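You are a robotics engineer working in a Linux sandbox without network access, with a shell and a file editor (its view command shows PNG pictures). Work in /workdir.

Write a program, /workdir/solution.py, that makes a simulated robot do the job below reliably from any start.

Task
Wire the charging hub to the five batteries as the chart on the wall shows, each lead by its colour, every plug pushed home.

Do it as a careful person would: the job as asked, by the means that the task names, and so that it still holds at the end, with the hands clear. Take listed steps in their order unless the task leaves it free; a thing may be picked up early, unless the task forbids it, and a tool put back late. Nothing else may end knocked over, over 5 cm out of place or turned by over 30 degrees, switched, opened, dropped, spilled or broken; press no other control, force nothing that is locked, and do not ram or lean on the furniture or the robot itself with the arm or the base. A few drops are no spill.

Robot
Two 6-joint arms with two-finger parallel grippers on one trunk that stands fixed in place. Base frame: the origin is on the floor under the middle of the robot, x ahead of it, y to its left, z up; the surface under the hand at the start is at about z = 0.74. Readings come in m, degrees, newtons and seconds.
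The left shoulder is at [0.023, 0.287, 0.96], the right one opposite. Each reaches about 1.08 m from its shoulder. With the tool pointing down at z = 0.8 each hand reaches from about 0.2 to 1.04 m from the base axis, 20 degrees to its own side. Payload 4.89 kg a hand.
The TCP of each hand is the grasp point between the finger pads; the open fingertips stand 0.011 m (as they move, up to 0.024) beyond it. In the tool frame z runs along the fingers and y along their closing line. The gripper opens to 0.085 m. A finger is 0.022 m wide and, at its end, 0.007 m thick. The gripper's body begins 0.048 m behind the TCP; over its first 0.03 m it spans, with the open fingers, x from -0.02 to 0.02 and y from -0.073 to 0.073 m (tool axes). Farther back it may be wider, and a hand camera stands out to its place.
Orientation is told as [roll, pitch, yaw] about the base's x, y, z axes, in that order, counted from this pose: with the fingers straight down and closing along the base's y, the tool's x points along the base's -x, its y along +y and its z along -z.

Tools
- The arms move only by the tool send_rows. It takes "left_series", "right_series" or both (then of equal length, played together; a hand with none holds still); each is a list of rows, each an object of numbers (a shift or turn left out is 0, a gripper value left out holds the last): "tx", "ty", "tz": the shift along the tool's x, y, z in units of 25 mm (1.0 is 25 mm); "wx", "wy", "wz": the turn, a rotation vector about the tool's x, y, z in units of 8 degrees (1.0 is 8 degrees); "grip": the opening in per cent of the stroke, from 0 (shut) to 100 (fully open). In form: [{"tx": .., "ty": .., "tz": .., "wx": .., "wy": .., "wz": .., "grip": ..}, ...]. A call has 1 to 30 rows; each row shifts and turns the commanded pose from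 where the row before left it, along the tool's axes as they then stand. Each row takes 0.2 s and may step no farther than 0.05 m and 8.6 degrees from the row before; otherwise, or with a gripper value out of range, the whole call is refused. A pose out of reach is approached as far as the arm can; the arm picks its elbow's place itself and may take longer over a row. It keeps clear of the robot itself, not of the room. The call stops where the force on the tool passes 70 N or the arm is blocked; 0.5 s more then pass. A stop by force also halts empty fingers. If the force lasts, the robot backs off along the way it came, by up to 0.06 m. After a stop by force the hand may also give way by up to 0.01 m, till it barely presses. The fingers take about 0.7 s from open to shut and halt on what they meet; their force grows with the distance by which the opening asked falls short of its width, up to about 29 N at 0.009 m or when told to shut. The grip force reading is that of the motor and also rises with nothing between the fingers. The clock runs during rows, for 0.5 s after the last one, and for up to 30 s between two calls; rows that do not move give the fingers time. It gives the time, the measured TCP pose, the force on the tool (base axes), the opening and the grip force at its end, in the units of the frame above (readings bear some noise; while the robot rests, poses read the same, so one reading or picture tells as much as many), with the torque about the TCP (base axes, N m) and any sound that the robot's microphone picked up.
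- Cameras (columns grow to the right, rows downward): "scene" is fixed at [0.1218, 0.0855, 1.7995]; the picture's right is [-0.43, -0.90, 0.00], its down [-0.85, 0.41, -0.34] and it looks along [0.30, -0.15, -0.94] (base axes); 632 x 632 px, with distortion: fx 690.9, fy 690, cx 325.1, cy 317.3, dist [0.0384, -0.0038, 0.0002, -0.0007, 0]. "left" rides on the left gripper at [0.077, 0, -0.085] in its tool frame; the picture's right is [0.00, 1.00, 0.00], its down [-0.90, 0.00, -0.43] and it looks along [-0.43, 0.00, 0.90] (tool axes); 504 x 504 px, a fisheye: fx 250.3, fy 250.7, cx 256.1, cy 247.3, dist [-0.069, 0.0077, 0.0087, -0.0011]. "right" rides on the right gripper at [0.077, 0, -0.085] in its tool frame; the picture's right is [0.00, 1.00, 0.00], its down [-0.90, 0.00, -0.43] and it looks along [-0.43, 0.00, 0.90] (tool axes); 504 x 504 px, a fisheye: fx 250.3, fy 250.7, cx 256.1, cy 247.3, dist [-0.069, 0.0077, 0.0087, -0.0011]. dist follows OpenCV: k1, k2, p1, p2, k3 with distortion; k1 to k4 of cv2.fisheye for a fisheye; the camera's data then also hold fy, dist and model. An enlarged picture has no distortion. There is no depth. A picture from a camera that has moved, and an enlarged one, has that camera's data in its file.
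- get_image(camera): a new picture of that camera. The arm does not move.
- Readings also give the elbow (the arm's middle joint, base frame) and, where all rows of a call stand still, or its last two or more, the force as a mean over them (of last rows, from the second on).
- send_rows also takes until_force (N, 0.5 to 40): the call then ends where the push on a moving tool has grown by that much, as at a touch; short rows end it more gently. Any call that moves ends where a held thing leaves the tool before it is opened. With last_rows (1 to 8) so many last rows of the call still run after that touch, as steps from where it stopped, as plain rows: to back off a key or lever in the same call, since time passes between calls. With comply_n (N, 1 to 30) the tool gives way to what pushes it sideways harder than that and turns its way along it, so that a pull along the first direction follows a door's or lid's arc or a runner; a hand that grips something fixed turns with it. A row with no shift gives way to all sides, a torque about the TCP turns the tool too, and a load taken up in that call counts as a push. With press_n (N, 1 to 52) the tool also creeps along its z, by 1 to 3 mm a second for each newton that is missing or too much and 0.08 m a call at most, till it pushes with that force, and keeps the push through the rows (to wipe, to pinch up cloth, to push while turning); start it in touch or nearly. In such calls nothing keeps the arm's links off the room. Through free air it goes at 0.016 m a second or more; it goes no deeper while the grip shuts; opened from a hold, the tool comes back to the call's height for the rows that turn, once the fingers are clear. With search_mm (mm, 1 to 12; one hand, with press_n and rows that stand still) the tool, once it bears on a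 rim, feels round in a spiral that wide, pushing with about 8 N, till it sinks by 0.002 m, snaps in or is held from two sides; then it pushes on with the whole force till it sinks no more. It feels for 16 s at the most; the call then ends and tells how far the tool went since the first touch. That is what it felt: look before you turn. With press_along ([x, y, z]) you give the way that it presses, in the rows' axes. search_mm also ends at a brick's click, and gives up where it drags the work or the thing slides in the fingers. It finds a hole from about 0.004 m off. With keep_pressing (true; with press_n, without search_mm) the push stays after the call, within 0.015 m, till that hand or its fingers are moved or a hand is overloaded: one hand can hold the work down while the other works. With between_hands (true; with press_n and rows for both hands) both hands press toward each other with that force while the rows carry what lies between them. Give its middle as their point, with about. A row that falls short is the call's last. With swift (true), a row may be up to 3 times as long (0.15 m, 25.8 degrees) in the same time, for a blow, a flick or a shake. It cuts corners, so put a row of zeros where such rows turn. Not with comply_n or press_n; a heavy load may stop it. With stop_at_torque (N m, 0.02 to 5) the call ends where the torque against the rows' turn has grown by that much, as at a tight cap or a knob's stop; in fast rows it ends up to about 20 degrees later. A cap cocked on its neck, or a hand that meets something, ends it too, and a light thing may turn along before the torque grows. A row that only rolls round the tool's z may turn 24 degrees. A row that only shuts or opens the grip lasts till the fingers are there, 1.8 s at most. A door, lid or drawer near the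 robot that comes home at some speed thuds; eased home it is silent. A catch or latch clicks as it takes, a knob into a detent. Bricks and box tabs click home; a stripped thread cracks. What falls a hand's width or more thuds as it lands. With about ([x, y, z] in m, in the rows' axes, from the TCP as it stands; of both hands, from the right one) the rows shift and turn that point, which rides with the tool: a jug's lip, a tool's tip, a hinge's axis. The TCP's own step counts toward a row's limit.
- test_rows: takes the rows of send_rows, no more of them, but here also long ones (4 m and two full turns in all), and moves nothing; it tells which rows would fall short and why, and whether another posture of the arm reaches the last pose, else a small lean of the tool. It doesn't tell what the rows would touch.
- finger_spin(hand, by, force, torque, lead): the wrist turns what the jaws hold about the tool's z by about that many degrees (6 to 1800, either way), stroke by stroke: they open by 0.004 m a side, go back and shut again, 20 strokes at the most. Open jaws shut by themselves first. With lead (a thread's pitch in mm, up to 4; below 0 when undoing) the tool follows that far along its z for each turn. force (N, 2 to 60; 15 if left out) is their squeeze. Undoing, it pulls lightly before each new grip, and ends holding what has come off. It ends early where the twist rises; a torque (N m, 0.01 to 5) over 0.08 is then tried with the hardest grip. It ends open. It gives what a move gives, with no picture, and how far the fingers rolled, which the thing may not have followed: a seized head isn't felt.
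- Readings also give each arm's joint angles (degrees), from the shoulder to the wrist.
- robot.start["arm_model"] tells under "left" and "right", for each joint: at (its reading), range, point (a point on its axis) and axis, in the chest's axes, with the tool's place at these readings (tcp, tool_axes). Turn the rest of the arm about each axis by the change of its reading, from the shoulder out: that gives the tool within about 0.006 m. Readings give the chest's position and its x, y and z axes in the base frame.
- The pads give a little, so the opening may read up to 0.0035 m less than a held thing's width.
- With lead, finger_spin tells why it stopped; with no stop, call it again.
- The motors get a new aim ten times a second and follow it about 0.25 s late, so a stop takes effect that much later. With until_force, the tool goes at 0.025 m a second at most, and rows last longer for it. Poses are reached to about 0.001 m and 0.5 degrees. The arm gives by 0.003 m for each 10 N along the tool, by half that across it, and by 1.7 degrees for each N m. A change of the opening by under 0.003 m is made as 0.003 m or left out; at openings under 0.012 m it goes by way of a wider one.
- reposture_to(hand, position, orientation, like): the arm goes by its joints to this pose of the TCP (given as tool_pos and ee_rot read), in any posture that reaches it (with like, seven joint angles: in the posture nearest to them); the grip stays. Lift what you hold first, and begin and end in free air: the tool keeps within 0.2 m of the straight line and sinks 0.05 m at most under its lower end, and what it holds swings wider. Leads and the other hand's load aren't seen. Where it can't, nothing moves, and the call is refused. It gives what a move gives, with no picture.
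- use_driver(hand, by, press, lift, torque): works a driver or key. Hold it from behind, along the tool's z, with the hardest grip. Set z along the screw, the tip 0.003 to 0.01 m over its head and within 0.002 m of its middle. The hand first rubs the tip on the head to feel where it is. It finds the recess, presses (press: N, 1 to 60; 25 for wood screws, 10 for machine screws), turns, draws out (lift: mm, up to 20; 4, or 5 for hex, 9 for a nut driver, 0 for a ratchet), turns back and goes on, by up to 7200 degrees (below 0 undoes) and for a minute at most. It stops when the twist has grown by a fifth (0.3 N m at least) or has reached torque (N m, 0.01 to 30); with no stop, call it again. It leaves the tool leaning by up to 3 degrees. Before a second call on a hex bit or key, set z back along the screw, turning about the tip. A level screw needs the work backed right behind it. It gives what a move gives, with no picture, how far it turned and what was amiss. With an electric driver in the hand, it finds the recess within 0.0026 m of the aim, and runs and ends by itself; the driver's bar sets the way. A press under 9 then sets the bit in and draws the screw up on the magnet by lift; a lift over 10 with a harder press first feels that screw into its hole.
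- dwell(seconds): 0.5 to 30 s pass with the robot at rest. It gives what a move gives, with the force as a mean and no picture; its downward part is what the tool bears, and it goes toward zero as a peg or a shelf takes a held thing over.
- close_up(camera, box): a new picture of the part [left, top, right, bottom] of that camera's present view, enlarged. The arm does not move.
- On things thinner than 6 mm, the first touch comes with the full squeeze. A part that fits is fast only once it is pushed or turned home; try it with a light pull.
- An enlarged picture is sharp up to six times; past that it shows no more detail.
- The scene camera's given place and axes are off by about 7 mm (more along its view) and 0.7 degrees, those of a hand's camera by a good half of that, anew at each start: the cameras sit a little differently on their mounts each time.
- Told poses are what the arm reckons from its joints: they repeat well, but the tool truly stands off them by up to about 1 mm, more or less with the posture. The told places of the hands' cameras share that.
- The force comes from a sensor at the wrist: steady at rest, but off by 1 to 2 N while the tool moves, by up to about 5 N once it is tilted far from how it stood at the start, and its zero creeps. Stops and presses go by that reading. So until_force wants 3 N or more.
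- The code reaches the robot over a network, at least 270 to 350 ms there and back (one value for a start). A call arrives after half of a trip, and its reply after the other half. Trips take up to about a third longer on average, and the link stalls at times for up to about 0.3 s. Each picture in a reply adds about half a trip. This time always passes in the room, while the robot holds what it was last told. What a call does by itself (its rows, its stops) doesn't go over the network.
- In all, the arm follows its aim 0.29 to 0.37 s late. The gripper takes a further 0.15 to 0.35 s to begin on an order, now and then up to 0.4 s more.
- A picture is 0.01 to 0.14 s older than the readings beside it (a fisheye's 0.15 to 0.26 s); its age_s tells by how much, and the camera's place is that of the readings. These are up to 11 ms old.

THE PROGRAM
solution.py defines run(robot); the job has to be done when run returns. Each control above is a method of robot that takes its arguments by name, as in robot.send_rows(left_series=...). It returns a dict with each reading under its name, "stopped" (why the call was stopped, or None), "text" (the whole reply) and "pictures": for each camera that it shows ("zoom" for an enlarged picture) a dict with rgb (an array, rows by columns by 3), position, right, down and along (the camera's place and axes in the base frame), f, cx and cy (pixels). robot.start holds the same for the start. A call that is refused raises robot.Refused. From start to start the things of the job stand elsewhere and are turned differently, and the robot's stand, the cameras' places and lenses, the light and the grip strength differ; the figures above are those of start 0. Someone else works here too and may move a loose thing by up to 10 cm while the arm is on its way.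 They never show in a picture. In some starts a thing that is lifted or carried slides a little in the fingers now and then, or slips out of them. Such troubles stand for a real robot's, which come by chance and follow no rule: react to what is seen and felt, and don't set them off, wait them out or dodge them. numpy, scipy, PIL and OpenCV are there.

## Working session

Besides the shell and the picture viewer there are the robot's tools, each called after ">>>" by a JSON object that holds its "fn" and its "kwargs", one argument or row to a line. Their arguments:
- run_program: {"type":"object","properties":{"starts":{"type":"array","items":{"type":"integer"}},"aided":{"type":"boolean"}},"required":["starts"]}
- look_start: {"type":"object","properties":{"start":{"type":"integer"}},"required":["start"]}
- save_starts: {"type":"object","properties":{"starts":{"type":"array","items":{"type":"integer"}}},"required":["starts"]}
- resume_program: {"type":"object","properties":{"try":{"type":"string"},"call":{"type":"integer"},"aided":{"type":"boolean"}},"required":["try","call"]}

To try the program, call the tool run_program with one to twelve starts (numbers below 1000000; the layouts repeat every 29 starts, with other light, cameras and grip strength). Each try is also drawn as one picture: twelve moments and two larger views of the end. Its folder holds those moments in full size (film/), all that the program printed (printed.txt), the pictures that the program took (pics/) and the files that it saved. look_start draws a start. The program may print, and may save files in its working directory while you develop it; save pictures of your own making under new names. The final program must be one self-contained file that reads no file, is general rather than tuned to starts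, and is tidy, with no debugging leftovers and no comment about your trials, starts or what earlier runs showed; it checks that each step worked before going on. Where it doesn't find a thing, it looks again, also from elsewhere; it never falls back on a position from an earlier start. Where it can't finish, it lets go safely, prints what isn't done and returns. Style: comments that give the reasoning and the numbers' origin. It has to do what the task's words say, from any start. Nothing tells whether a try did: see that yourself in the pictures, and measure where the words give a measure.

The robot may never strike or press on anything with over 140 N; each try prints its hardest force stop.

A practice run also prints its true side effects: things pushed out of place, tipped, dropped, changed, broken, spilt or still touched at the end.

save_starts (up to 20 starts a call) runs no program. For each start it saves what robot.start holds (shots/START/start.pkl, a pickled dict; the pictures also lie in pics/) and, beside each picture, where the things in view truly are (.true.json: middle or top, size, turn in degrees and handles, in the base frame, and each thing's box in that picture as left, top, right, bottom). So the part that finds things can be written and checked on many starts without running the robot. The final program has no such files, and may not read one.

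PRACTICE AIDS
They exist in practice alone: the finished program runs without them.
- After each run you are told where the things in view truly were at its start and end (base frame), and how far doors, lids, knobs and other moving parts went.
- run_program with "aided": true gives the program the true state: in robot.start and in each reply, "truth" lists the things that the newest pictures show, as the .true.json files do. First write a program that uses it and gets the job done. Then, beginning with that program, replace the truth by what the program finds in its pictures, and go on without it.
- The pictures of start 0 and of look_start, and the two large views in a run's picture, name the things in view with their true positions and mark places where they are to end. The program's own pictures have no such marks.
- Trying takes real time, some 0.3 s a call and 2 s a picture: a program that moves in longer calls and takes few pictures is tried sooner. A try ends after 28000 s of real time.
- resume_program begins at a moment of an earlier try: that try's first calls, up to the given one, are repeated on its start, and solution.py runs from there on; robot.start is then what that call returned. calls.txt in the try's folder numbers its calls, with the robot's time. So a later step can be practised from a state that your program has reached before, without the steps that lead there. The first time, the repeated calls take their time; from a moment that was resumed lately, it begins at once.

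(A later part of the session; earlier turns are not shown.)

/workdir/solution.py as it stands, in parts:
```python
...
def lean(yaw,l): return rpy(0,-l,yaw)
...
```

View /workdir/v/a.png

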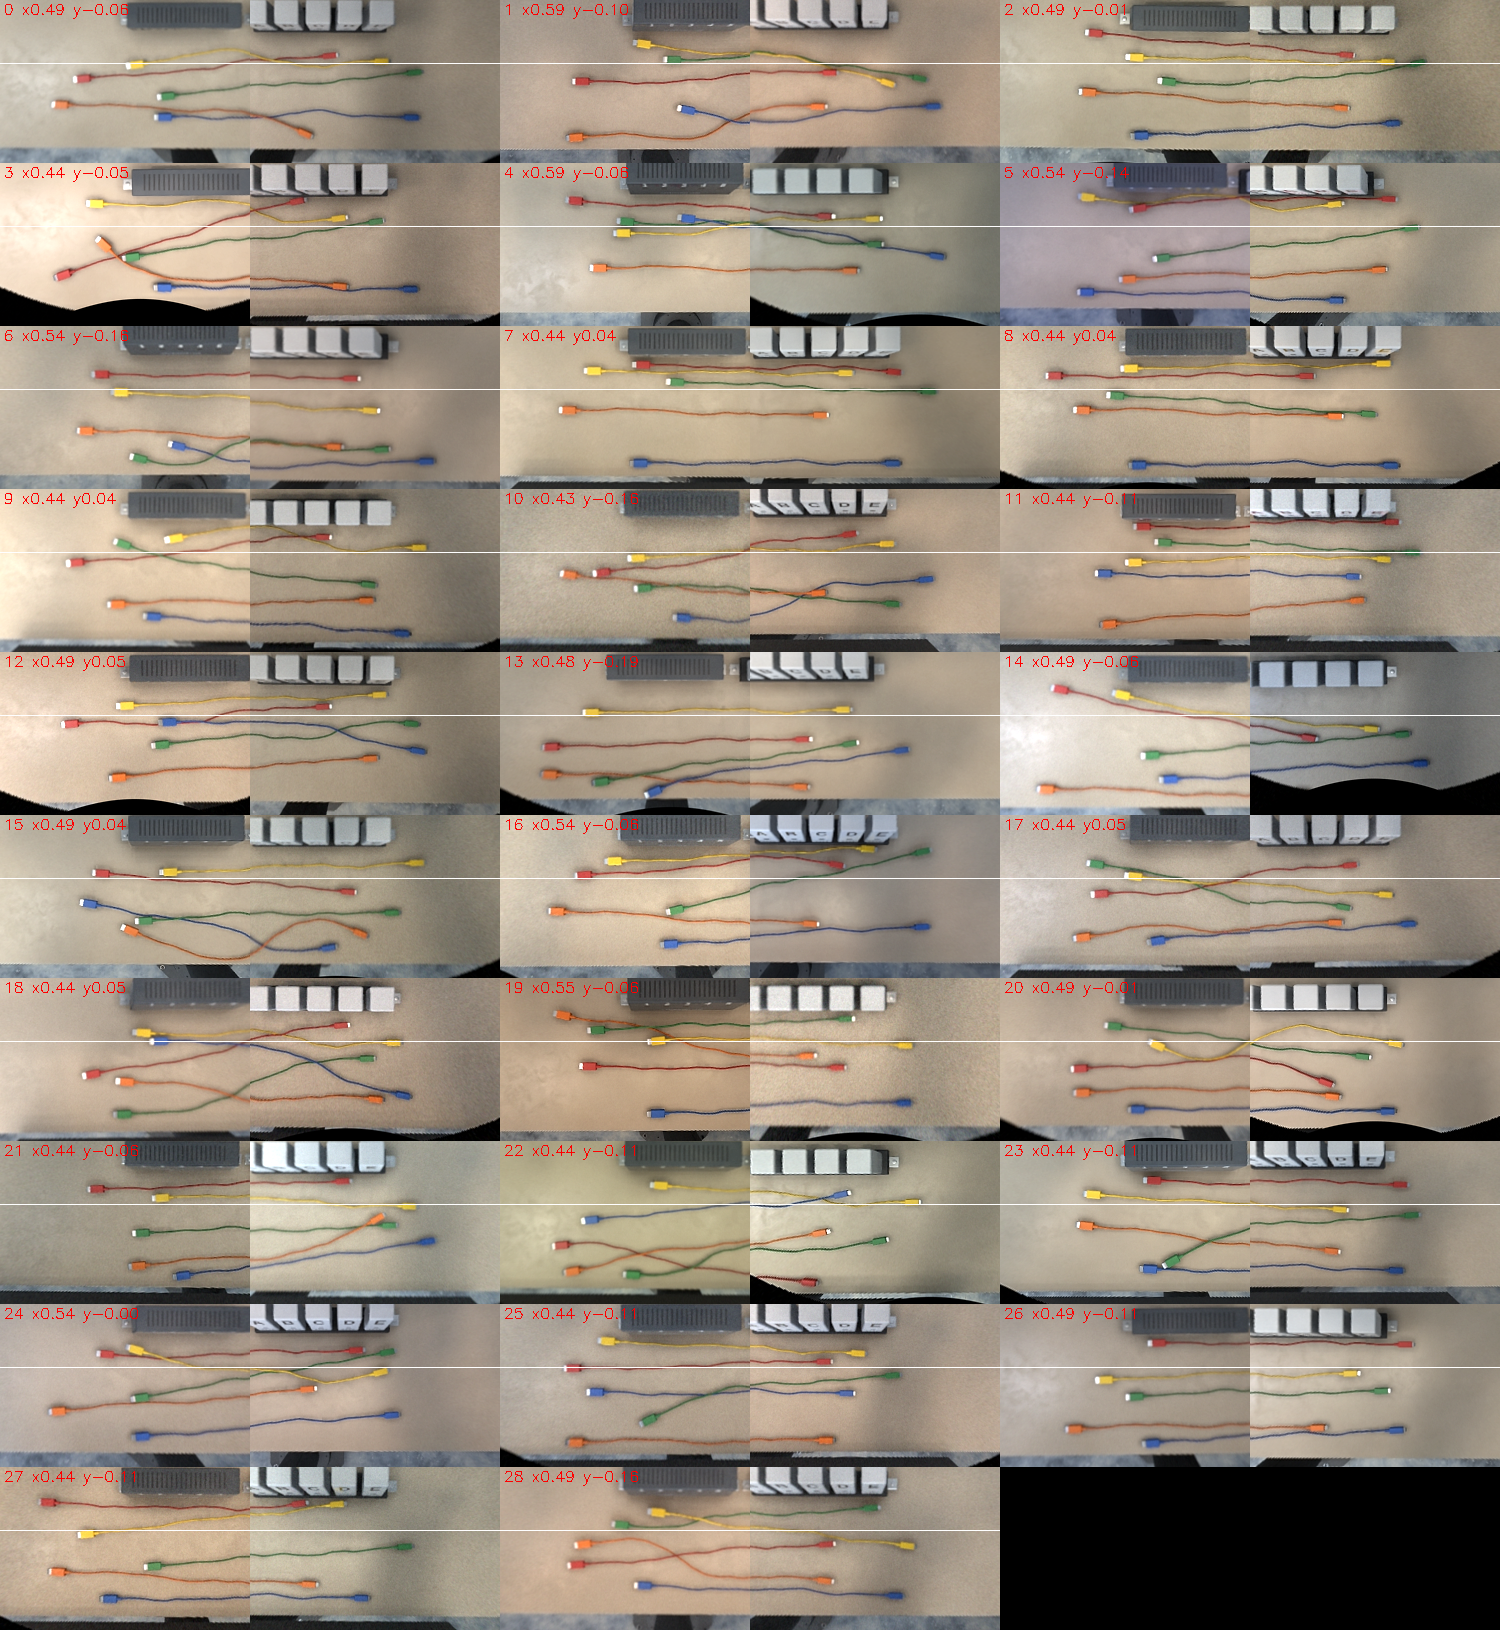

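```bash
mkdir -p /workdir/dev/src; cd /workdir/dev/src; cat > p1_base.py <<'E'
"""Wire the charging hub to the five batteries as the chart on the wall shows.

The hands first find both rows of ports, which also calibrates their cameras,
and read the chart.  Then the program loops: it looks over the bench, picks the
plug that is best done next, frees it if need be, grips it, measures how it
sits in the fingers, pushes it home and checks that it is home.

Lengths are in metres, angles in degrees, forces in newtons.  Sizes of hub,
batteries and plugs are measured from enlarged pictures; sizes of the gripper
come from the robot's description.
"""
from collections import Counter, namedtuple
from dataclasses import dataclass, replace

import cv2
import numpy as np
from scipy.optimize import least_squares
from scipy.spatial.transform import Rotation

X, Y, Z = np.eye(3)

# --- The robot ---------------------------------------------------------------
ROW_SHIFT, ROW_TURN = 0.025, 8.0    # units of a row
STROKE = 0.0853                     # opening at grip 100
FINGERTIP = 0.024                   # nearly shut fingers end this far beyond the TCP
PAD_HALF_WIDTH, PAD_THICKNESS = 0.011, 0.007
CAMERA_PLACE = np.array([0.077, 0.0, -0.085])
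FINGERS_DOWN = np.diag([-1.0, 1.0, -1.0])

# --- The things --------------------------------------------------------------
BENCH_GUESS = 0.74                  # as told; corrected once the ports are found
PORT_HEIGHT = 0.036                 # of every port's middle above the bench
PLUG_THICKNESS, PLUG_ROUNDING = 0.009, 0.0015
SLEEVE_LENGTH, SLEEVE_RADII = 0.010, (0.0036, 0.0027)
CORD_LENGTH, CORD_RADIUS = 0.5, 0.0018

# A kind of plug, with the station that takes it.  The station is a box (length
# along the row, depth, height); a port is a frame round a hole, each given as
# (width, height), and shades are the grey levels of face, frame and hole.
Kind = namedtuple("Kind", "name hand width body blade labels pitch box frame hole shades")
WIDE = Kind("wide", "left", 0.017, 0.030, 0.009, "12345", 0.038, (0.220, 0.050, 0.062),
            (0.0143, 0.0070), (0.0130, 0.0057), (45, 100, 25))
SMALL = Kind("small", "right", 0.013, 0.028, 0.008, "ABCDE", 0.056, (0.266, 0.042, 0.084),
             (0.0110, 0.0055), (0.0097, 0.0042), (110, 75, 15))
KINDS = (WIDE, SMALL)

# Colours as log(R/G) + i log(B/G), counted from the bench's own colour, so that
# a camera's exposure and colour cast drop out.  GREY is anything colourless.
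COLOURS = {"red": 0.74 + 0.08j, "orange": 0.49 - 0.42j, "yellow": 0.09 - 0.88j,
           "green": -0.55 - 0.28j, "blue": -0.44 + 0.61j}
GREY = -0.10 + 0.13j


class GiveUp(Exception):
    """Something that the whole job needs could not be found."""


# --- Geometry ----------------------------------------------------------------
def unit(vector):
    return vector / max(np.linalg.norm(vector), 1e-9)


def turned(yaw, tilt=0.0, lean=0.0):
    """Axes (as columns) that head along yaw, rolled by tilt, nose up by lean."""
    return Rotation.from_euler("ZXY", [yaw, tilt, -lean], degrees=True).as_matrix()


def angles_of(axes, near_yaw=0.0):
    """The inverse of turned(), with the yaw taken within 180 of near_yaw."""
    yaw, tilt, pitch = Rotation.from_matrix(axes).as_euler("ZXY", degrees=True)
    return np.array([near_yaw + (yaw - near_yaw + 180) % 360 - 180, tilt, -pitch])


def plane_grid(size, resolution):
    """Coordinates of the pixels of a centred picture: to the right, downward."""
    counts = np.round(np.array(size) / resolution / 2).astype(int)
    return np.meshgrid(*(np.arange(-n, n + 1) * resolution for n in counts))


class Pose:
    """A place of the TCP with the tool's yaw, tilt and lean.

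    Yaw is where a held plug points, with the camera behind it.  Lean tips the
    top of the tool back toward the camera, tilt tips it to the right.
    """

    def __init__(self, position, angles=(0.0, 0.0, 0.0)):
        self.position = np.array(position, float)
        self.angles = np.array(angles, float)
        self.axes = turned(*self.angles) @ FINGERS_DOWN

    def shifted(self, shift):
        return Pose(self.position + shift, self.angles)

    def at_height(self, z):
        return self.shifted((z - self.position[2]) * Z)

    def point(self, local):
        return self.position + np.asarray(local) @ self.axes.T


def looking_at(target, distance, yaw, slant, tilt=0.0):
    """The pose whose camera sees the target at this slant from straight down.

    The target comes to lie 21 degrees off the tool's z: near the middle of the
    picture, and clear of the fingertips, which begin at 31.
    """
    pose = Pose(target, (yaw, tilt, slant - 21.0))
    sight = np.array([-np.sin(np.radians(21.0)), 0.0, np.cos(np.radians(21.0))])
    return pose.shifted(-pose.axes @ (CAMERA_PLACE + distance * sight))


# --- Pictures ----------------------------------------------------------------
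class View:
    """A picture with its camera, put right by the error of the camera's mount."""

    def __init__(self, picture, mount_error):
        self.picture, self.rgb = picture, picture["rgb"]
        told = np.array([picture["right"], picture["down"], picture["along"]])
        self.origin = picture["position"] + mount_error[:3] @ told
        self.axes = Rotation.from_rotvec(mount_error[3:]).as_matrix().T @ told
        self.focal = np.array([picture["f"], picture.get("fy", picture["f"])])
        self.centre = np.array([picture["cx"], picture["cy"]])

    def project(self, points):
        local = (np.asarray(points) - self.origin) @ self.axes.T
        across, along = local[..., :2], local[..., 2:]
        if self.picture.get("model") == "fisheye":
            radius = np.maximum(np.linalg.norm(across, axis=-1, keepdims=True), 1e-9)
            angle = np.arctan2(radius, along)
            bent = angle * np.polyval([*self.picture["dist"][::-1], 1.0], angle ** 2)
            return across * bent / radius * self.focal + self.centre
        return across / np.maximum(along, 1e-6) * self.focal + self.centre

    def pixel_size(self, point):
        return np.linalg.norm(point - self.origin) / self.focal[0]

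    def onto_plane(self, point, axis, level):
        """Where the line of sight through a point meets the plane axis . p = level."""
        sight = point - self.origin
        return self.origin + sight * (level - self.origin @ axis) / (sight @ axis)

    def rectify(self, centre, right, down, size, resolution):
        """The picture as if it were painted on a plane and seen square on."""
        a, b = plane_grid(size, resolution)
        pixels = self.project(centre + a[..., None] * right + b[..., None] * down)
        return cv2.remap(self.rgb, pixels.astype(np.float32), None, cv2.INTER_LINEAR)


def chroma(rgb):
    log = np.log(rgb.astype(np.float32) + 8)    # the 8 tames the noise of dark parts
    return log[..., 0] - log[..., 1] + 1j * (log[..., 2] - log[..., 1])


def colour_strengths(rgb, bench_chroma):
    """For each lead colour a picture that is about 1 on it and 0 elsewhere."""
    tint = chroma(rgb) - bench_chroma
    references = np.array(list(COLOURS.values()), np.complex64)[:, None, None]
    nearest = (tint * np.conj(references / abs(references))).real.argmax(0)
    strength = np.minimum((tint / references).real, ((tint - GREY) / (references - GREY)).real)
    return {colour: np.where(nearest == i, strength[i].clip(0), 0).astype(np.float32)
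            for i, colour in enumerate(COLOURS)}


def best_match(scores):
    """The highest score and its place (right, down) from the middle, in pixels."""
    row, column = np.unravel_index(scores.argmax(), scores.shape)
    place = np.array([column, row], float)
    for axis, line, index in ((0, scores[row], column), (1, scores[:, column], row)):
        if 0 < index < len(line) - 1:
            before, peak, after = line[index - 1:index + 2]
            place[axis] += 0.5 * (before - after) / min(before - 2 * peak + after, -1e-9)
    return float(scores[row, column]), place - (np.array(scores.shape[::-1]) - 1) / 2


# --- Arms --------------------------------------------------------------------
class Arm:
    """One arm with its gripper and camera, and what it last reported."""

    def __init__(self, robot, name):
        self.robot, self.name = robot, name
        self.side = 1 if name == "left" else -1
        self.mount_error = np.zeros(6)
        self.bench_chroma = 0j
        self.yaw_guess = 0.0
        self.read(robot.start)
        lens = robot.start["pictures"][name]
        self.lens_axes = np.array([lens["right"], lens["down"], lens["along"]]) @ self.pose.axes

    def read(self, reply):
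        turn = Rotation.from_euler("xyz", reply[self.name + "_ee_rot"], degrees=True)
        self.pose = Pose(reply[self.name + "_tool_pos"], angles_of(turn.as_matrix(), self.yaw_guess))
        self.force = np.array(reply[self.name + "_contact_force"])
        self.opening = reply[self.name + "_gripper_width"]
        self.stopped = bool(reply.get("stopped"))
        self.heard_snap = "snap" in reply.get("text", "")

    def rows(self, path, opening=None, step=0.045):
        """Rows that lead from the measured pose through the poses of the path."""
        rows, last = [], self.pose
        for start, goal in zip([self.pose, *path], path):
            way, swing = goal.position - start.position, goal.angles - start.angles
            count = int(max(np.linalg.norm(way) / step, np.linalg.norm(swing) / 7.0)) + 1
            for share in np.arange(1, count + 1) / count:
                pose = Pose(start.position + share * way, start.angles + share * swing)
                shift = (pose.position - last.position) @ last.axes / ROW_SHIFT
                turn = Rotation.from_matrix(last.axes.T @ pose.axes).as_rotvec(degrees=True)
                values = [float(v) for v in (*shift, *(turn / ROW_TURN))]
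                rows.append(dict(zip(("tx", "ty", "tz", "wx", "wy", "wz"), values)))
                last = pose
        if opening is not None:
            rows[0]["grip"] = float(np.clip(100 * opening / STROKE, 0, 100))
        return rows

    def move(self, *path, opening=None, step=0.045, **options):
        """Go through the poses; true if nothing stopped the arm on its way."""
        return play({self: (path, self.rows(path, opening, step))}, **options)

    def shift(self, way, **options):
        """Shift the commanded pose, which keeps whatever load is on the tool."""
        return self.move(self.pose.shifted(way), **options)

    def grip(self, opening):
        row = {"grip": float(np.clip(100 * opening / STROKE, 0, 100))}
        self.read(self.robot.send_rows(**{self.name + "_series": [row]}))

    def can_reach(self, *path):
        rows = self.rows(path, step=0.12)
        if len(rows) > 30:      # test_rows takes long rows, but no more than 30
            rows = self.rows(path, step=0.5)[:30]
        reply = self.robot.test_rows(**{self.name + "_series": rows})
        return not any("fall short" in key for key in reply)

    def look(self):
        picture = self.robot.get_image(camera=self.name)["pictures"][self.name]
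        return View(picture, self.mount_error)

    def zoom(self, point, radius):
        """An enlarged picture of all that lies within the radius of a point."""
        right, down, along = self.lens_axes @ self.pose.axes.T
        lens = dict(self.robot.start["pictures"][self.name], right=right, down=down,
                    along=along, position=self.pose.point(CAMERA_PLACE))
        view = View(lens, self.mount_error)
        half = np.clip(radius / view.pixel_size(point), 42, 200)    # 42 px: six times
        middle = np.clip(view.project(point), half, view.rgb.shape[0] - half)
        box = [int(v) for v in (*(middle - half), *(middle + half))]
        picture = self.robot.close_up(camera=self.name, box=box)["pictures"]["zoom"]
        return View(picture, self.mount_error)


def play(plans, **options):
    """Send the rows of one or both arms, 30 at a time; false if they were stopped."""
    count = max(len(rows) for _, rows in plans.values())
    series = {}
    for arm, (path, rows) in plans.items():
        arm.yaw_guess = (arm.pose.angles[0] + path[-1].angles[0]) / 2
        series[arm.name + "_series"] = rows + [{"tx": 0.0}] * (count - len(rows))
    for first in range(0, count, 30):
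        reply = arm.robot.send_rows(
            **{name: rows[first:first + 30] for name, rows in series.items()}, **options)
        for arm in plans:
            arm.read(reply)
        if reply["stopped"]:
            return False
    return True


def move_together(paths, opening=None):
    return play({arm: (path, arm.rows(path, opening)) for arm, path in paths.items()})


E
cat > p2_station.py <<'E'
# --- Hub, batteries and chart ------------------------------------------------
def spot_station(view, kind):
    """The middle port's rough place, from the station's outline seen from above.

    Hub and batteries are both colder in colour than the bench; the hub is also
    darker, the batteries are lighter, with dark gaps between them.
    """
    length, depth, height = kind.box
    centre, resolution = np.array([0.55, 0.0, BENCH_GUESS + height]), 0.002
    top = view.rectify(centre, -Y, -X, (1.3, 0.5), resolution).astype(np.float32) + 4
    a, b = plane_grid((length + 0.04, depth + 0.04), resolution)
    inside = (abs(a) < length / 2) & (abs(b) < depth / 2)
    cells = abs((a + kind.pitch / 2) % kind.pitch - kind.pitch / 2) < depth / 2
    shade = np.where(inside, np.where(cells & (kind is SMALL), 0.5, -1.0), 0.0)
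    pairs = ((np.log(top.mean(2)), shade), (np.log(top[..., 0] / top[..., 2]), -1.0 * inside))
    score, (right, down) = best_match(sum(
        cv2.matchTemplate(picture, cv2.GaussianBlur(pattern.astype(np.float32), (0, 0), 1.5),
                          cv2.TM_CCOEFF_NORMED) for picture, pattern in pairs) / 2)
    if score < 0.45:
        return None
    return (centre - (right * Y + down * X) * resolution
            - depth / 2 * X + (PORT_HEIGHT - height) * Z)


def port_scores(view, kind, centre, reach, resolution, margin=0.003):
    """How well a port fits at each place of the face within reach of a point."""
    size = np.array(kind.frame) + 2 * margin
    a, b = plane_grid(size, resolution)
    pattern = np.full(a.shape, kind.shades[0], np.float32)
    for (width, height), shade in zip((kind.frame, kind.hole), kind.shades[1:]):
        cover = (((width / 2 - abs(a)) / resolution + 0.5).clip(0, 1)
                 * ((height / 2 - abs(b)) / resolution + 0.5).clip(0, 1))
        pattern += (cover * (shade - pattern)).astype(np.float32)
    blur = max(0.7 * view.pixel_size(centre), 0.00025) / resolution
    pattern = cv2.GaussianBlur(pattern, (0, 0), blur, sigmaY=1.4 * blur)
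    face = view.rectify(centre, -Y, -Z, size + 2 * np.array(reach), resolution)
    return cv2.matchTemplate(face.astype(np.float32).mean(2), pattern, cv2.TM_CCOEFF_NORMED)


def find_port(view, kind, guess, reach, margin=0.003):
    """The port's middle on the plane of the guess, or None."""
    resolution = 0.00015
    score, place = best_match(port_scores(view, kind, guess, (reach, reach), resolution, margin))
    if score < 0.7 or max(abs(place)) * resolution > reach - 0.0003:
        return None
    return guess - (place[0] * Y + place[1] * Z) * resolution


def row_of_ports(middle, step):
    return middle + np.arange(-2, 3)[:, None] * step


def find_port_row(view, kind, guess):
    """The middle port's place where five ports fit at once, or None.

    The guess may be more than a pitch off; each port may stray by 3 mm from the
    even spacing, since the distance of the face is not yet known well.
    """
    resolution = 0.0004
    pitch = round(kind.pitch / resolution)
    scores = port_scores(view, kind, guess, (2 * kind.pitch + 0.08, 0.02), resolution)
    scores = cv2.dilate(scores, np.ones((7, 15), np.uint8))
    span = scores.shape[1] - 4 * pitch
    score, (right, down) = best_match(
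        sum(scores[:, i * pitch:i * pitch + span] for i in range(5)) / 5)
    return guess - (right * Y + down * Z) * resolution if score > 0.6 else None


def adjust_ports(views, kind, middle):
    """Ports and the camera's mount error that agree best with all views, or None."""
    guess = np.concatenate([np.zeros(6), middle, -kind.pitch * Y])
    sightings = []

    def misfit(values):
        ports = row_of_ports(values[6:9], values[9:])
        parts = [values[:3] / 0.004, values[3:6] / 0.007]   # the mount's stated error
        for view, numbers, pixels in sightings:
            error = View(view.picture, values[:6]).project(ports[numbers]) - pixels
            parts.append(error.ravel() * view.pixel_size(middle) / 0.00015)
        return np.concatenate(parts)

    for reach in (0.014, 0.003):    # the second pass looks where the first one points
        sightings.clear()
        for view in views:
            view = View(view.picture, guess[:6])
            found = {number: find_port(view, kind, port, reach)
                     for number, port in enumerate(row_of_ports(guess[6:9], guess[9:]))}
            numbers = [number for number, port in found.items() if port is not None]
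            if numbers:
                sightings.append((view, numbers, view.project([found[n] for n in numbers])))
        if len(sightings) < 4 or len({n for _, numbers, _ in sightings for n in numbers}) < 5:
            return None
        fit = least_squares(misfit, guess, x_scale=0.001, loss="soft_l1")
        guess = fit.x
    if np.median(abs(fit.fun)) > 2 or abs(np.linalg.norm(guess[9:]) - kind.pitch) > 0.001:
        return None
    return row_of_ports(guess[6:9], guess[9:]), guess[:6]


def read_chart(view, bench_chroma, centre):
    """{(colour, kind): port number} as drawn on the wall, or None.

    Each colour's line ends in a plug symbol under a hub port at the top and in
    one over a battery at the bottom.  Both rows run from left to right, as the
    labels on hub and batteries do, so a symbol's rank in its row is its port.
    """
    resolution = 0.001
    wall = view.rectify(centre, -Y, -Z, (0.6, 0.26), resolution)
    ends = {kind: {} for kind in KINDS}
    for colour, strength in colour_strengths(wall, bench_chroma).items():
        # The symbols are 14 mm and more across; this removes lines and specks.
        solid = cv2.morphologyEx((strength > 0.6).astype(np.uint8), cv2.MORPH_OPEN,
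                                 np.ones((10, 10), np.uint8))
        _, _, boxes, middles = cv2.connectedComponentsWithStats(solid)
        symbols = sorted((tuple(m[::-1]) for m, box in zip(middles[1:], boxes[1:])
                          if box[cv2.CC_STAT_AREA] < 900))
        if len(symbols) < 2:
            return None
        ends[WIDE][colour], ends[SMALL][colour] = symbols[0], symbols[-1]
    chart = {}
    for kind, symbols in ends.items():
        order = sorted(symbols, key=lambda colour: symbols[colour][1])
        heights, places = np.array([symbols[colour] for colour in order]).T
        gaps = np.diff(places)
        if np.ptp(heights) > 0.3 * gaps.mean() or np.ptp(gaps) > 0.3 * gaps.mean():
            return None     # not five evenly spaced symbols on one line
        chart.update({(colour, kind): number for number, colour in enumerate(order)})
    return chart


E
cat > p3_plugs.py <<'E'
# --- Plugs -------------------------------------------------------------------
@dataclass(frozen=True, eq=False)
class Plug:
    """A plug's pose: the middle of its body's front, and axes ahead, left, up."""
    colour: str
    kind: Kind
    front: np.ndarray
    axes: np.ndarray

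    @property
    def key(self):
        return self.colour, self.kind

    @property
    def heading(self):
        return angles_of(self.axes)[0]

    @property
    def middle(self):
        return self.ahead(-self.kind.body / 2)

    @property
    def tip(self):
        return self.ahead(self.kind.blade)

    @property
    def tail(self):
        return self.ahead(-self.kind.body - SLEEVE_LENGTH)

    def ahead(self, distance):
        return self.front + distance * self.axes[:, 0]

    def carried(self, start, end):
        """This plug after a ride with the tool from one pose to another."""
        turn = end.axes @ start.axes.T
        return replace(self, front=end.position + turn @ (self.front - start.position),
                       axes=turn @ self.axes)


class TopView:
    """The lead colours on a level plane, seen from above with +x upward.

    Of two views, the first gives the left half and the second the right half.
    """

    def __init__(self, sources, centre, size, resolution):
        self.centre, self.resolution = np.array(centre, float), resolution
        halves = [colour_strengths(view.rectify(self.centre, -Y, -X, size, resolution), bench)
                  for view, bench in sources]
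        rows, columns = halves[0]["red"].shape
        self.middle = (np.array([columns, rows]) - 1) / 2
        self.strength = {
            colour: np.hstack([halves[0][colour][:, :columns // 2],
                               halves[-1][colour][:, columns // 2:]]).clip(0, 1)
            for colour in COLOURS}

    def points(self, pixels):
        offset = (np.asarray(pixels) - self.middle) * self.resolution
        return self.centre - offset[..., :1] * Y - offset[..., 1:] * X

    def pixels(self, points):
        return self.middle - (np.asarray(points) - self.centre)[..., 1::-1] / self.resolution

    def cut_out(self, picture, centre, heading, size):
        """A part of the picture, turned so that the heading points to the right."""
        a, b = plane_grid(size, self.resolution)
        ahead, left, _ = turned(heading).T
        pixels = self.pixels(centre + a[..., None] * ahead - b[..., None] * left)
        return cv2.remap(picture, pixels.astype(np.float32), None, cv2.INTER_LINEAR)

    def foreign(self, colour):
        """Where the leads of the other colours are."""
        others = [strength for name, strength in self.strength.items() if name != colour]
        return (np.max(others, axis=0) > 0.4).astype(np.float32)

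    def plugs(self, colour):
        """Up to three (score, plug) of this colour, the best first.

        A disc of 11 mm fits into a plug's body but not into a cord, so only the
        places that fill such a disc need the full pattern.
        """
        a, b = plane_grid((0.011, 0.011), self.resolution)
        disc = (np.hypot(a, b) <= 0.0055).astype(np.float32)
        filled = cv2.filter2D(self.strength[colour], -1, disc / disc.sum())
        found = []
        while len(found) < 3 and filled.max() > 0.45:
            peak = cv2.minMaxLoc(filled)[3]
            score, plug = self.match_plug(colour, self.points(peak))
            found.append((score, plug))
            for place, radius in ((peak, 0.012), (self.pixels(plug.middle), 0.022)):
                cv2.circle(filled, tuple(int(v) for v in place), int(radius / self.resolution), 0, -1)
        return sorted((item for item in found if item[0] > 0.6), key=lambda item: -item[0])

    def match_plug(self, colour, near):
        """The best fit of body, sleeve and start of cord over kinds and headings."""
        a, b = plane_grid((0.064, 0.032), self.resolution)
        best = (-1.0, None)
        for kind in KINDS:
            rear = a + kind.body / 2
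            half_width = np.select([a > kind.body / 2, rear > 0, rear > -SLEEVE_LENGTH],
                                   [-1.0, kind.width / 2, np.mean(SLEEVE_RADII)], CORD_RADIUS)
            pattern = ((half_width - abs(b)) / self.resolution + 0.5).clip(0, 1)
            pattern = cv2.GaussianBlur(pattern.astype(np.float32), (0, 0), 0.0008 / self.resolution)
            for heading in range(-180, 180, 6):
                part = self.cut_out(self.strength[colour], near, heading, (0.092, 0.044))
                score, place = best_match(cv2.matchTemplate(part, pattern, cv2.TM_CCOEFF_NORMED))
                if score > best[0]:
                    axes = turned(heading)
                    offset = [place[0] * self.resolution + kind.body / 2, -place[1] * self.resolution, 0]
                    best = (score, Plug(colour, kind, near + axes @ offset, axes))
        return best


def plug_solids(kind):
    """Points on the plug's convex parts: rounded body, sleeve, start of the cord."""
    signs = np.array([(i, j, k) for i in (-1, 1) for j in (-1, 1) for k in (-1, 1)])
    arc = np.array([unit(np.array(v, float)) for v in np.ndindex(3, 3, 3) if max(v) == 2])
    core = np.array([kind.body, kind.width, PLUG_THICKNESS]) / 2 - PLUG_ROUNDING
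    body = (signs[:, None] * (core + PLUG_ROUNDING * arc)).reshape(-1, 3) - kind.body / 2 * X
    phase = np.linspace(0, 2 * np.pi, 16, endpoint=False)[:, None]
    ring = np.cos(phase) * Y + np.sin(phase) * Z
    tail = kind.body + SLEEVE_LENGTH
    sleeve = np.vstack([SLEEVE_RADII[0] * ring - kind.body * X, SLEEVE_RADII[1] * ring - tail * X])
    cord = np.vstack([CORD_RADIUS * ring - tail * X, CORD_RADIUS * ring - (tail + 0.02) * X])
    return body, sleeve, cord


def outside_distance(pixels, cloud):
    """How far the pixels lie outside the convex outline of a cloud of pixels."""
    hull = cloud[cv2.convexHull(cloud.astype(np.float32), returnPoints=False).ravel()]
    edges = np.roll(hull, -1, axis=0) - hull
    normals = edges[:, ::-1] * (1, -1) / np.maximum(np.linalg.norm(edges, axis=1), 1e-9)[:, None]
    return (pixels @ normals.T - (hull * normals).sum(1)).max(1)


E
cat > ../build.sh <<'E'
#!/bin/bash
# build.sh [extra files]: solution.py = the parts (+ debugging or experiment files)
cd /workdir; cat dev/src/p*.py "$@" > solution.py; python -m py_compile solution.py
E
chmod +x ../build.sh
cat > ../dbg0.py <<'E'


# ======================= DEBUG (development only) =======================
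import pickle as _pk, time as _time
np.set_printoptions(precision=4,suppress=True,linewidth=220)
_N=[0]; _T0=_time.time(); _TRUTH={}
def keep(tag,view,**kw):
    _N[0]+=1; name=f'v{_N[0]:03d}_{tag}'
    _pk.dump(dict(picture=view.picture,truth=dict(_TRUTH),**kw),open(name+'.pkl','wb'))
    cv2.imwrite(name+'.jpg',view.rgb[...,::-1]); return name
class Spy:
    def __init__(s,robot): s.r=robot; s.start=robot.start; s.Refused=robot.Refused; s.n=0; s.t=0; s.last=None
    def __getattr__(s,name):
        f=getattr(s.r,name)
        def g(**kw):
            r=f(**kw); s.n+=1; s.t=r.get('t',s.t); s.last=r
            if r.get('truth') is not None and name in('get_image','close_up'):
                _TRUTH.clear(); _TRUTH.update({t['name']:t for t in r['truth']})
            if r.get('stopped') and 'changed by as much' not in r['stopped']: print(f'   [call {s.n} t {s.t}] STOPPED',r['stopped'])
            h=[l for l in r.get('text','').split('\n') if l.startswith('heard')]
            if h: print(f'   [call {s.n} t {s.t}]',h)
            return r
        return g
E
cat > ../e7.py <<'E'
def run(robot):
    robot=Spy(robot)
    arms={k:Arm(robot,k.hand) for k in KINDS}
    rough={k:spot_station(View(robot.start['pictures'][a.name],a.mount_error),k) for k,a in arms.items()}
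    print('rough',[v for v in rough.values()])
    move_together({a:[looking_at(rough[k],0.22,0,47)] for k,a in arms.items()},opening=STROKE)
    views={k:[a.look()] for k,a in arms.items()}
    mid={k:find_port_row(views[k][0],k,rough[k]) for k in KINDS}
    for k in KINDS: keep('row_'+k.name,views[k][0],rough=rough[k])
    print('rows',list(mid.values()),robot.t,_time.time()-_T0)
    for d,yaw,sl,tilt in ((0.20,35,45,0),(0.17,0,30,0),(0.20,-35,45,0),(0.20,0,38,-22),(0.27,0,45,0),(0.20,0,38,22)):
        ok=move_together({a:[looking_at(mid[k],d,yaw,sl,tilt)] for k,a in arms.items()})
        for k,a in arms.items():
            views[k].append(a.zoom(mid[k],2*k.pitch+0.01)); keep('cal_'+k.name,views[k][-1],mid=mid[k])
        print(ok,[a.pose.position for a in arms.values()])
    ports={}
    for k,a in arms.items():
        t=_time.time(); r=adjust_ports(views[k][1:],k,mid[k]); print(k.name,_time.time()-t,r)
        ports[k],a.mount_error=r
    face=np.mean([ports[k][2] for k in KINDS],0); bench=face[2]-PORT_HEIGHT
    sp={a:[Pose([face[0]-0.07,ports[k][2][1]+0.12*a.side,bench+0.23])] for k,a in arms.items()}
    move_together(sp,opening=0.025)
    src=[]
    for k,a in arms.items():
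        v=a.look(); p=v.rectify(np.array([face[0]-0.12,ports[k][2][1],bench]),-Y,-X,(0.4,0.2),0.004); c=chroma(p)
        a.bench_chroma=np.median(c.real)+1j*np.median(c.imag); src.append((v,a.bench_chroma)); keep('survey_'+a.name,v,err=a.mount_error,face=face,chroma=a.bench_chroma,ports=ports[k])
    t=_time.time()
    top=TopView(src,[face[0]-0.11,face[1],bench+0.006],(1.2,0.38),0.001)
    plugs=[p for c in COLOURS for p in top.plugs(c)]; print('survey time',_time.time()-t)
    for s,p in plugs: print(p.colour,p.kind.name,round(s,2),p.middle,round(p.heading))
    a=arms[WIDE] if face[1]>0 else arms[SMALL]
    cc=face+[0.16,-0.03,0.2]
    a.move(looking_at(cc,0.38,0,47)); v=a.zoom(cc,0.22); keep('chart',v,err=a.mount_error,centre=cc,chroma=a.bench_chroma)
    ch=read_chart(v,a.bench_chroma,cc); print('chart',ch and {(c,k.name):n for (c,k),n in ch.items()},robot.t,_time.time()-_T0)
    a.move(*sp[a])
    for s,p in plugs[::2]:
        a=arms[p.kind]; h=Pose(p.ahead(-0.024)+[0,0,0.105],(p.heading,0,0))
        if not a.can_reach(h): print('no reach',p.middle); continue
        a.move(h); keep(f'hover_{p.colour}',a.zoom(p.middle,0.045),err=a.mount_error,chroma=a.bench_chroma,plug=(p.colour,p.kind.name,p.front,p.axes),bench=bench)
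        a.move(*sp[a])
    print('end',robot.t,_time.time()-_T0)
E
cd /workdir; dev/build.sh dev/dbg0.py dev/e7.py
```

```text
(no output)
```

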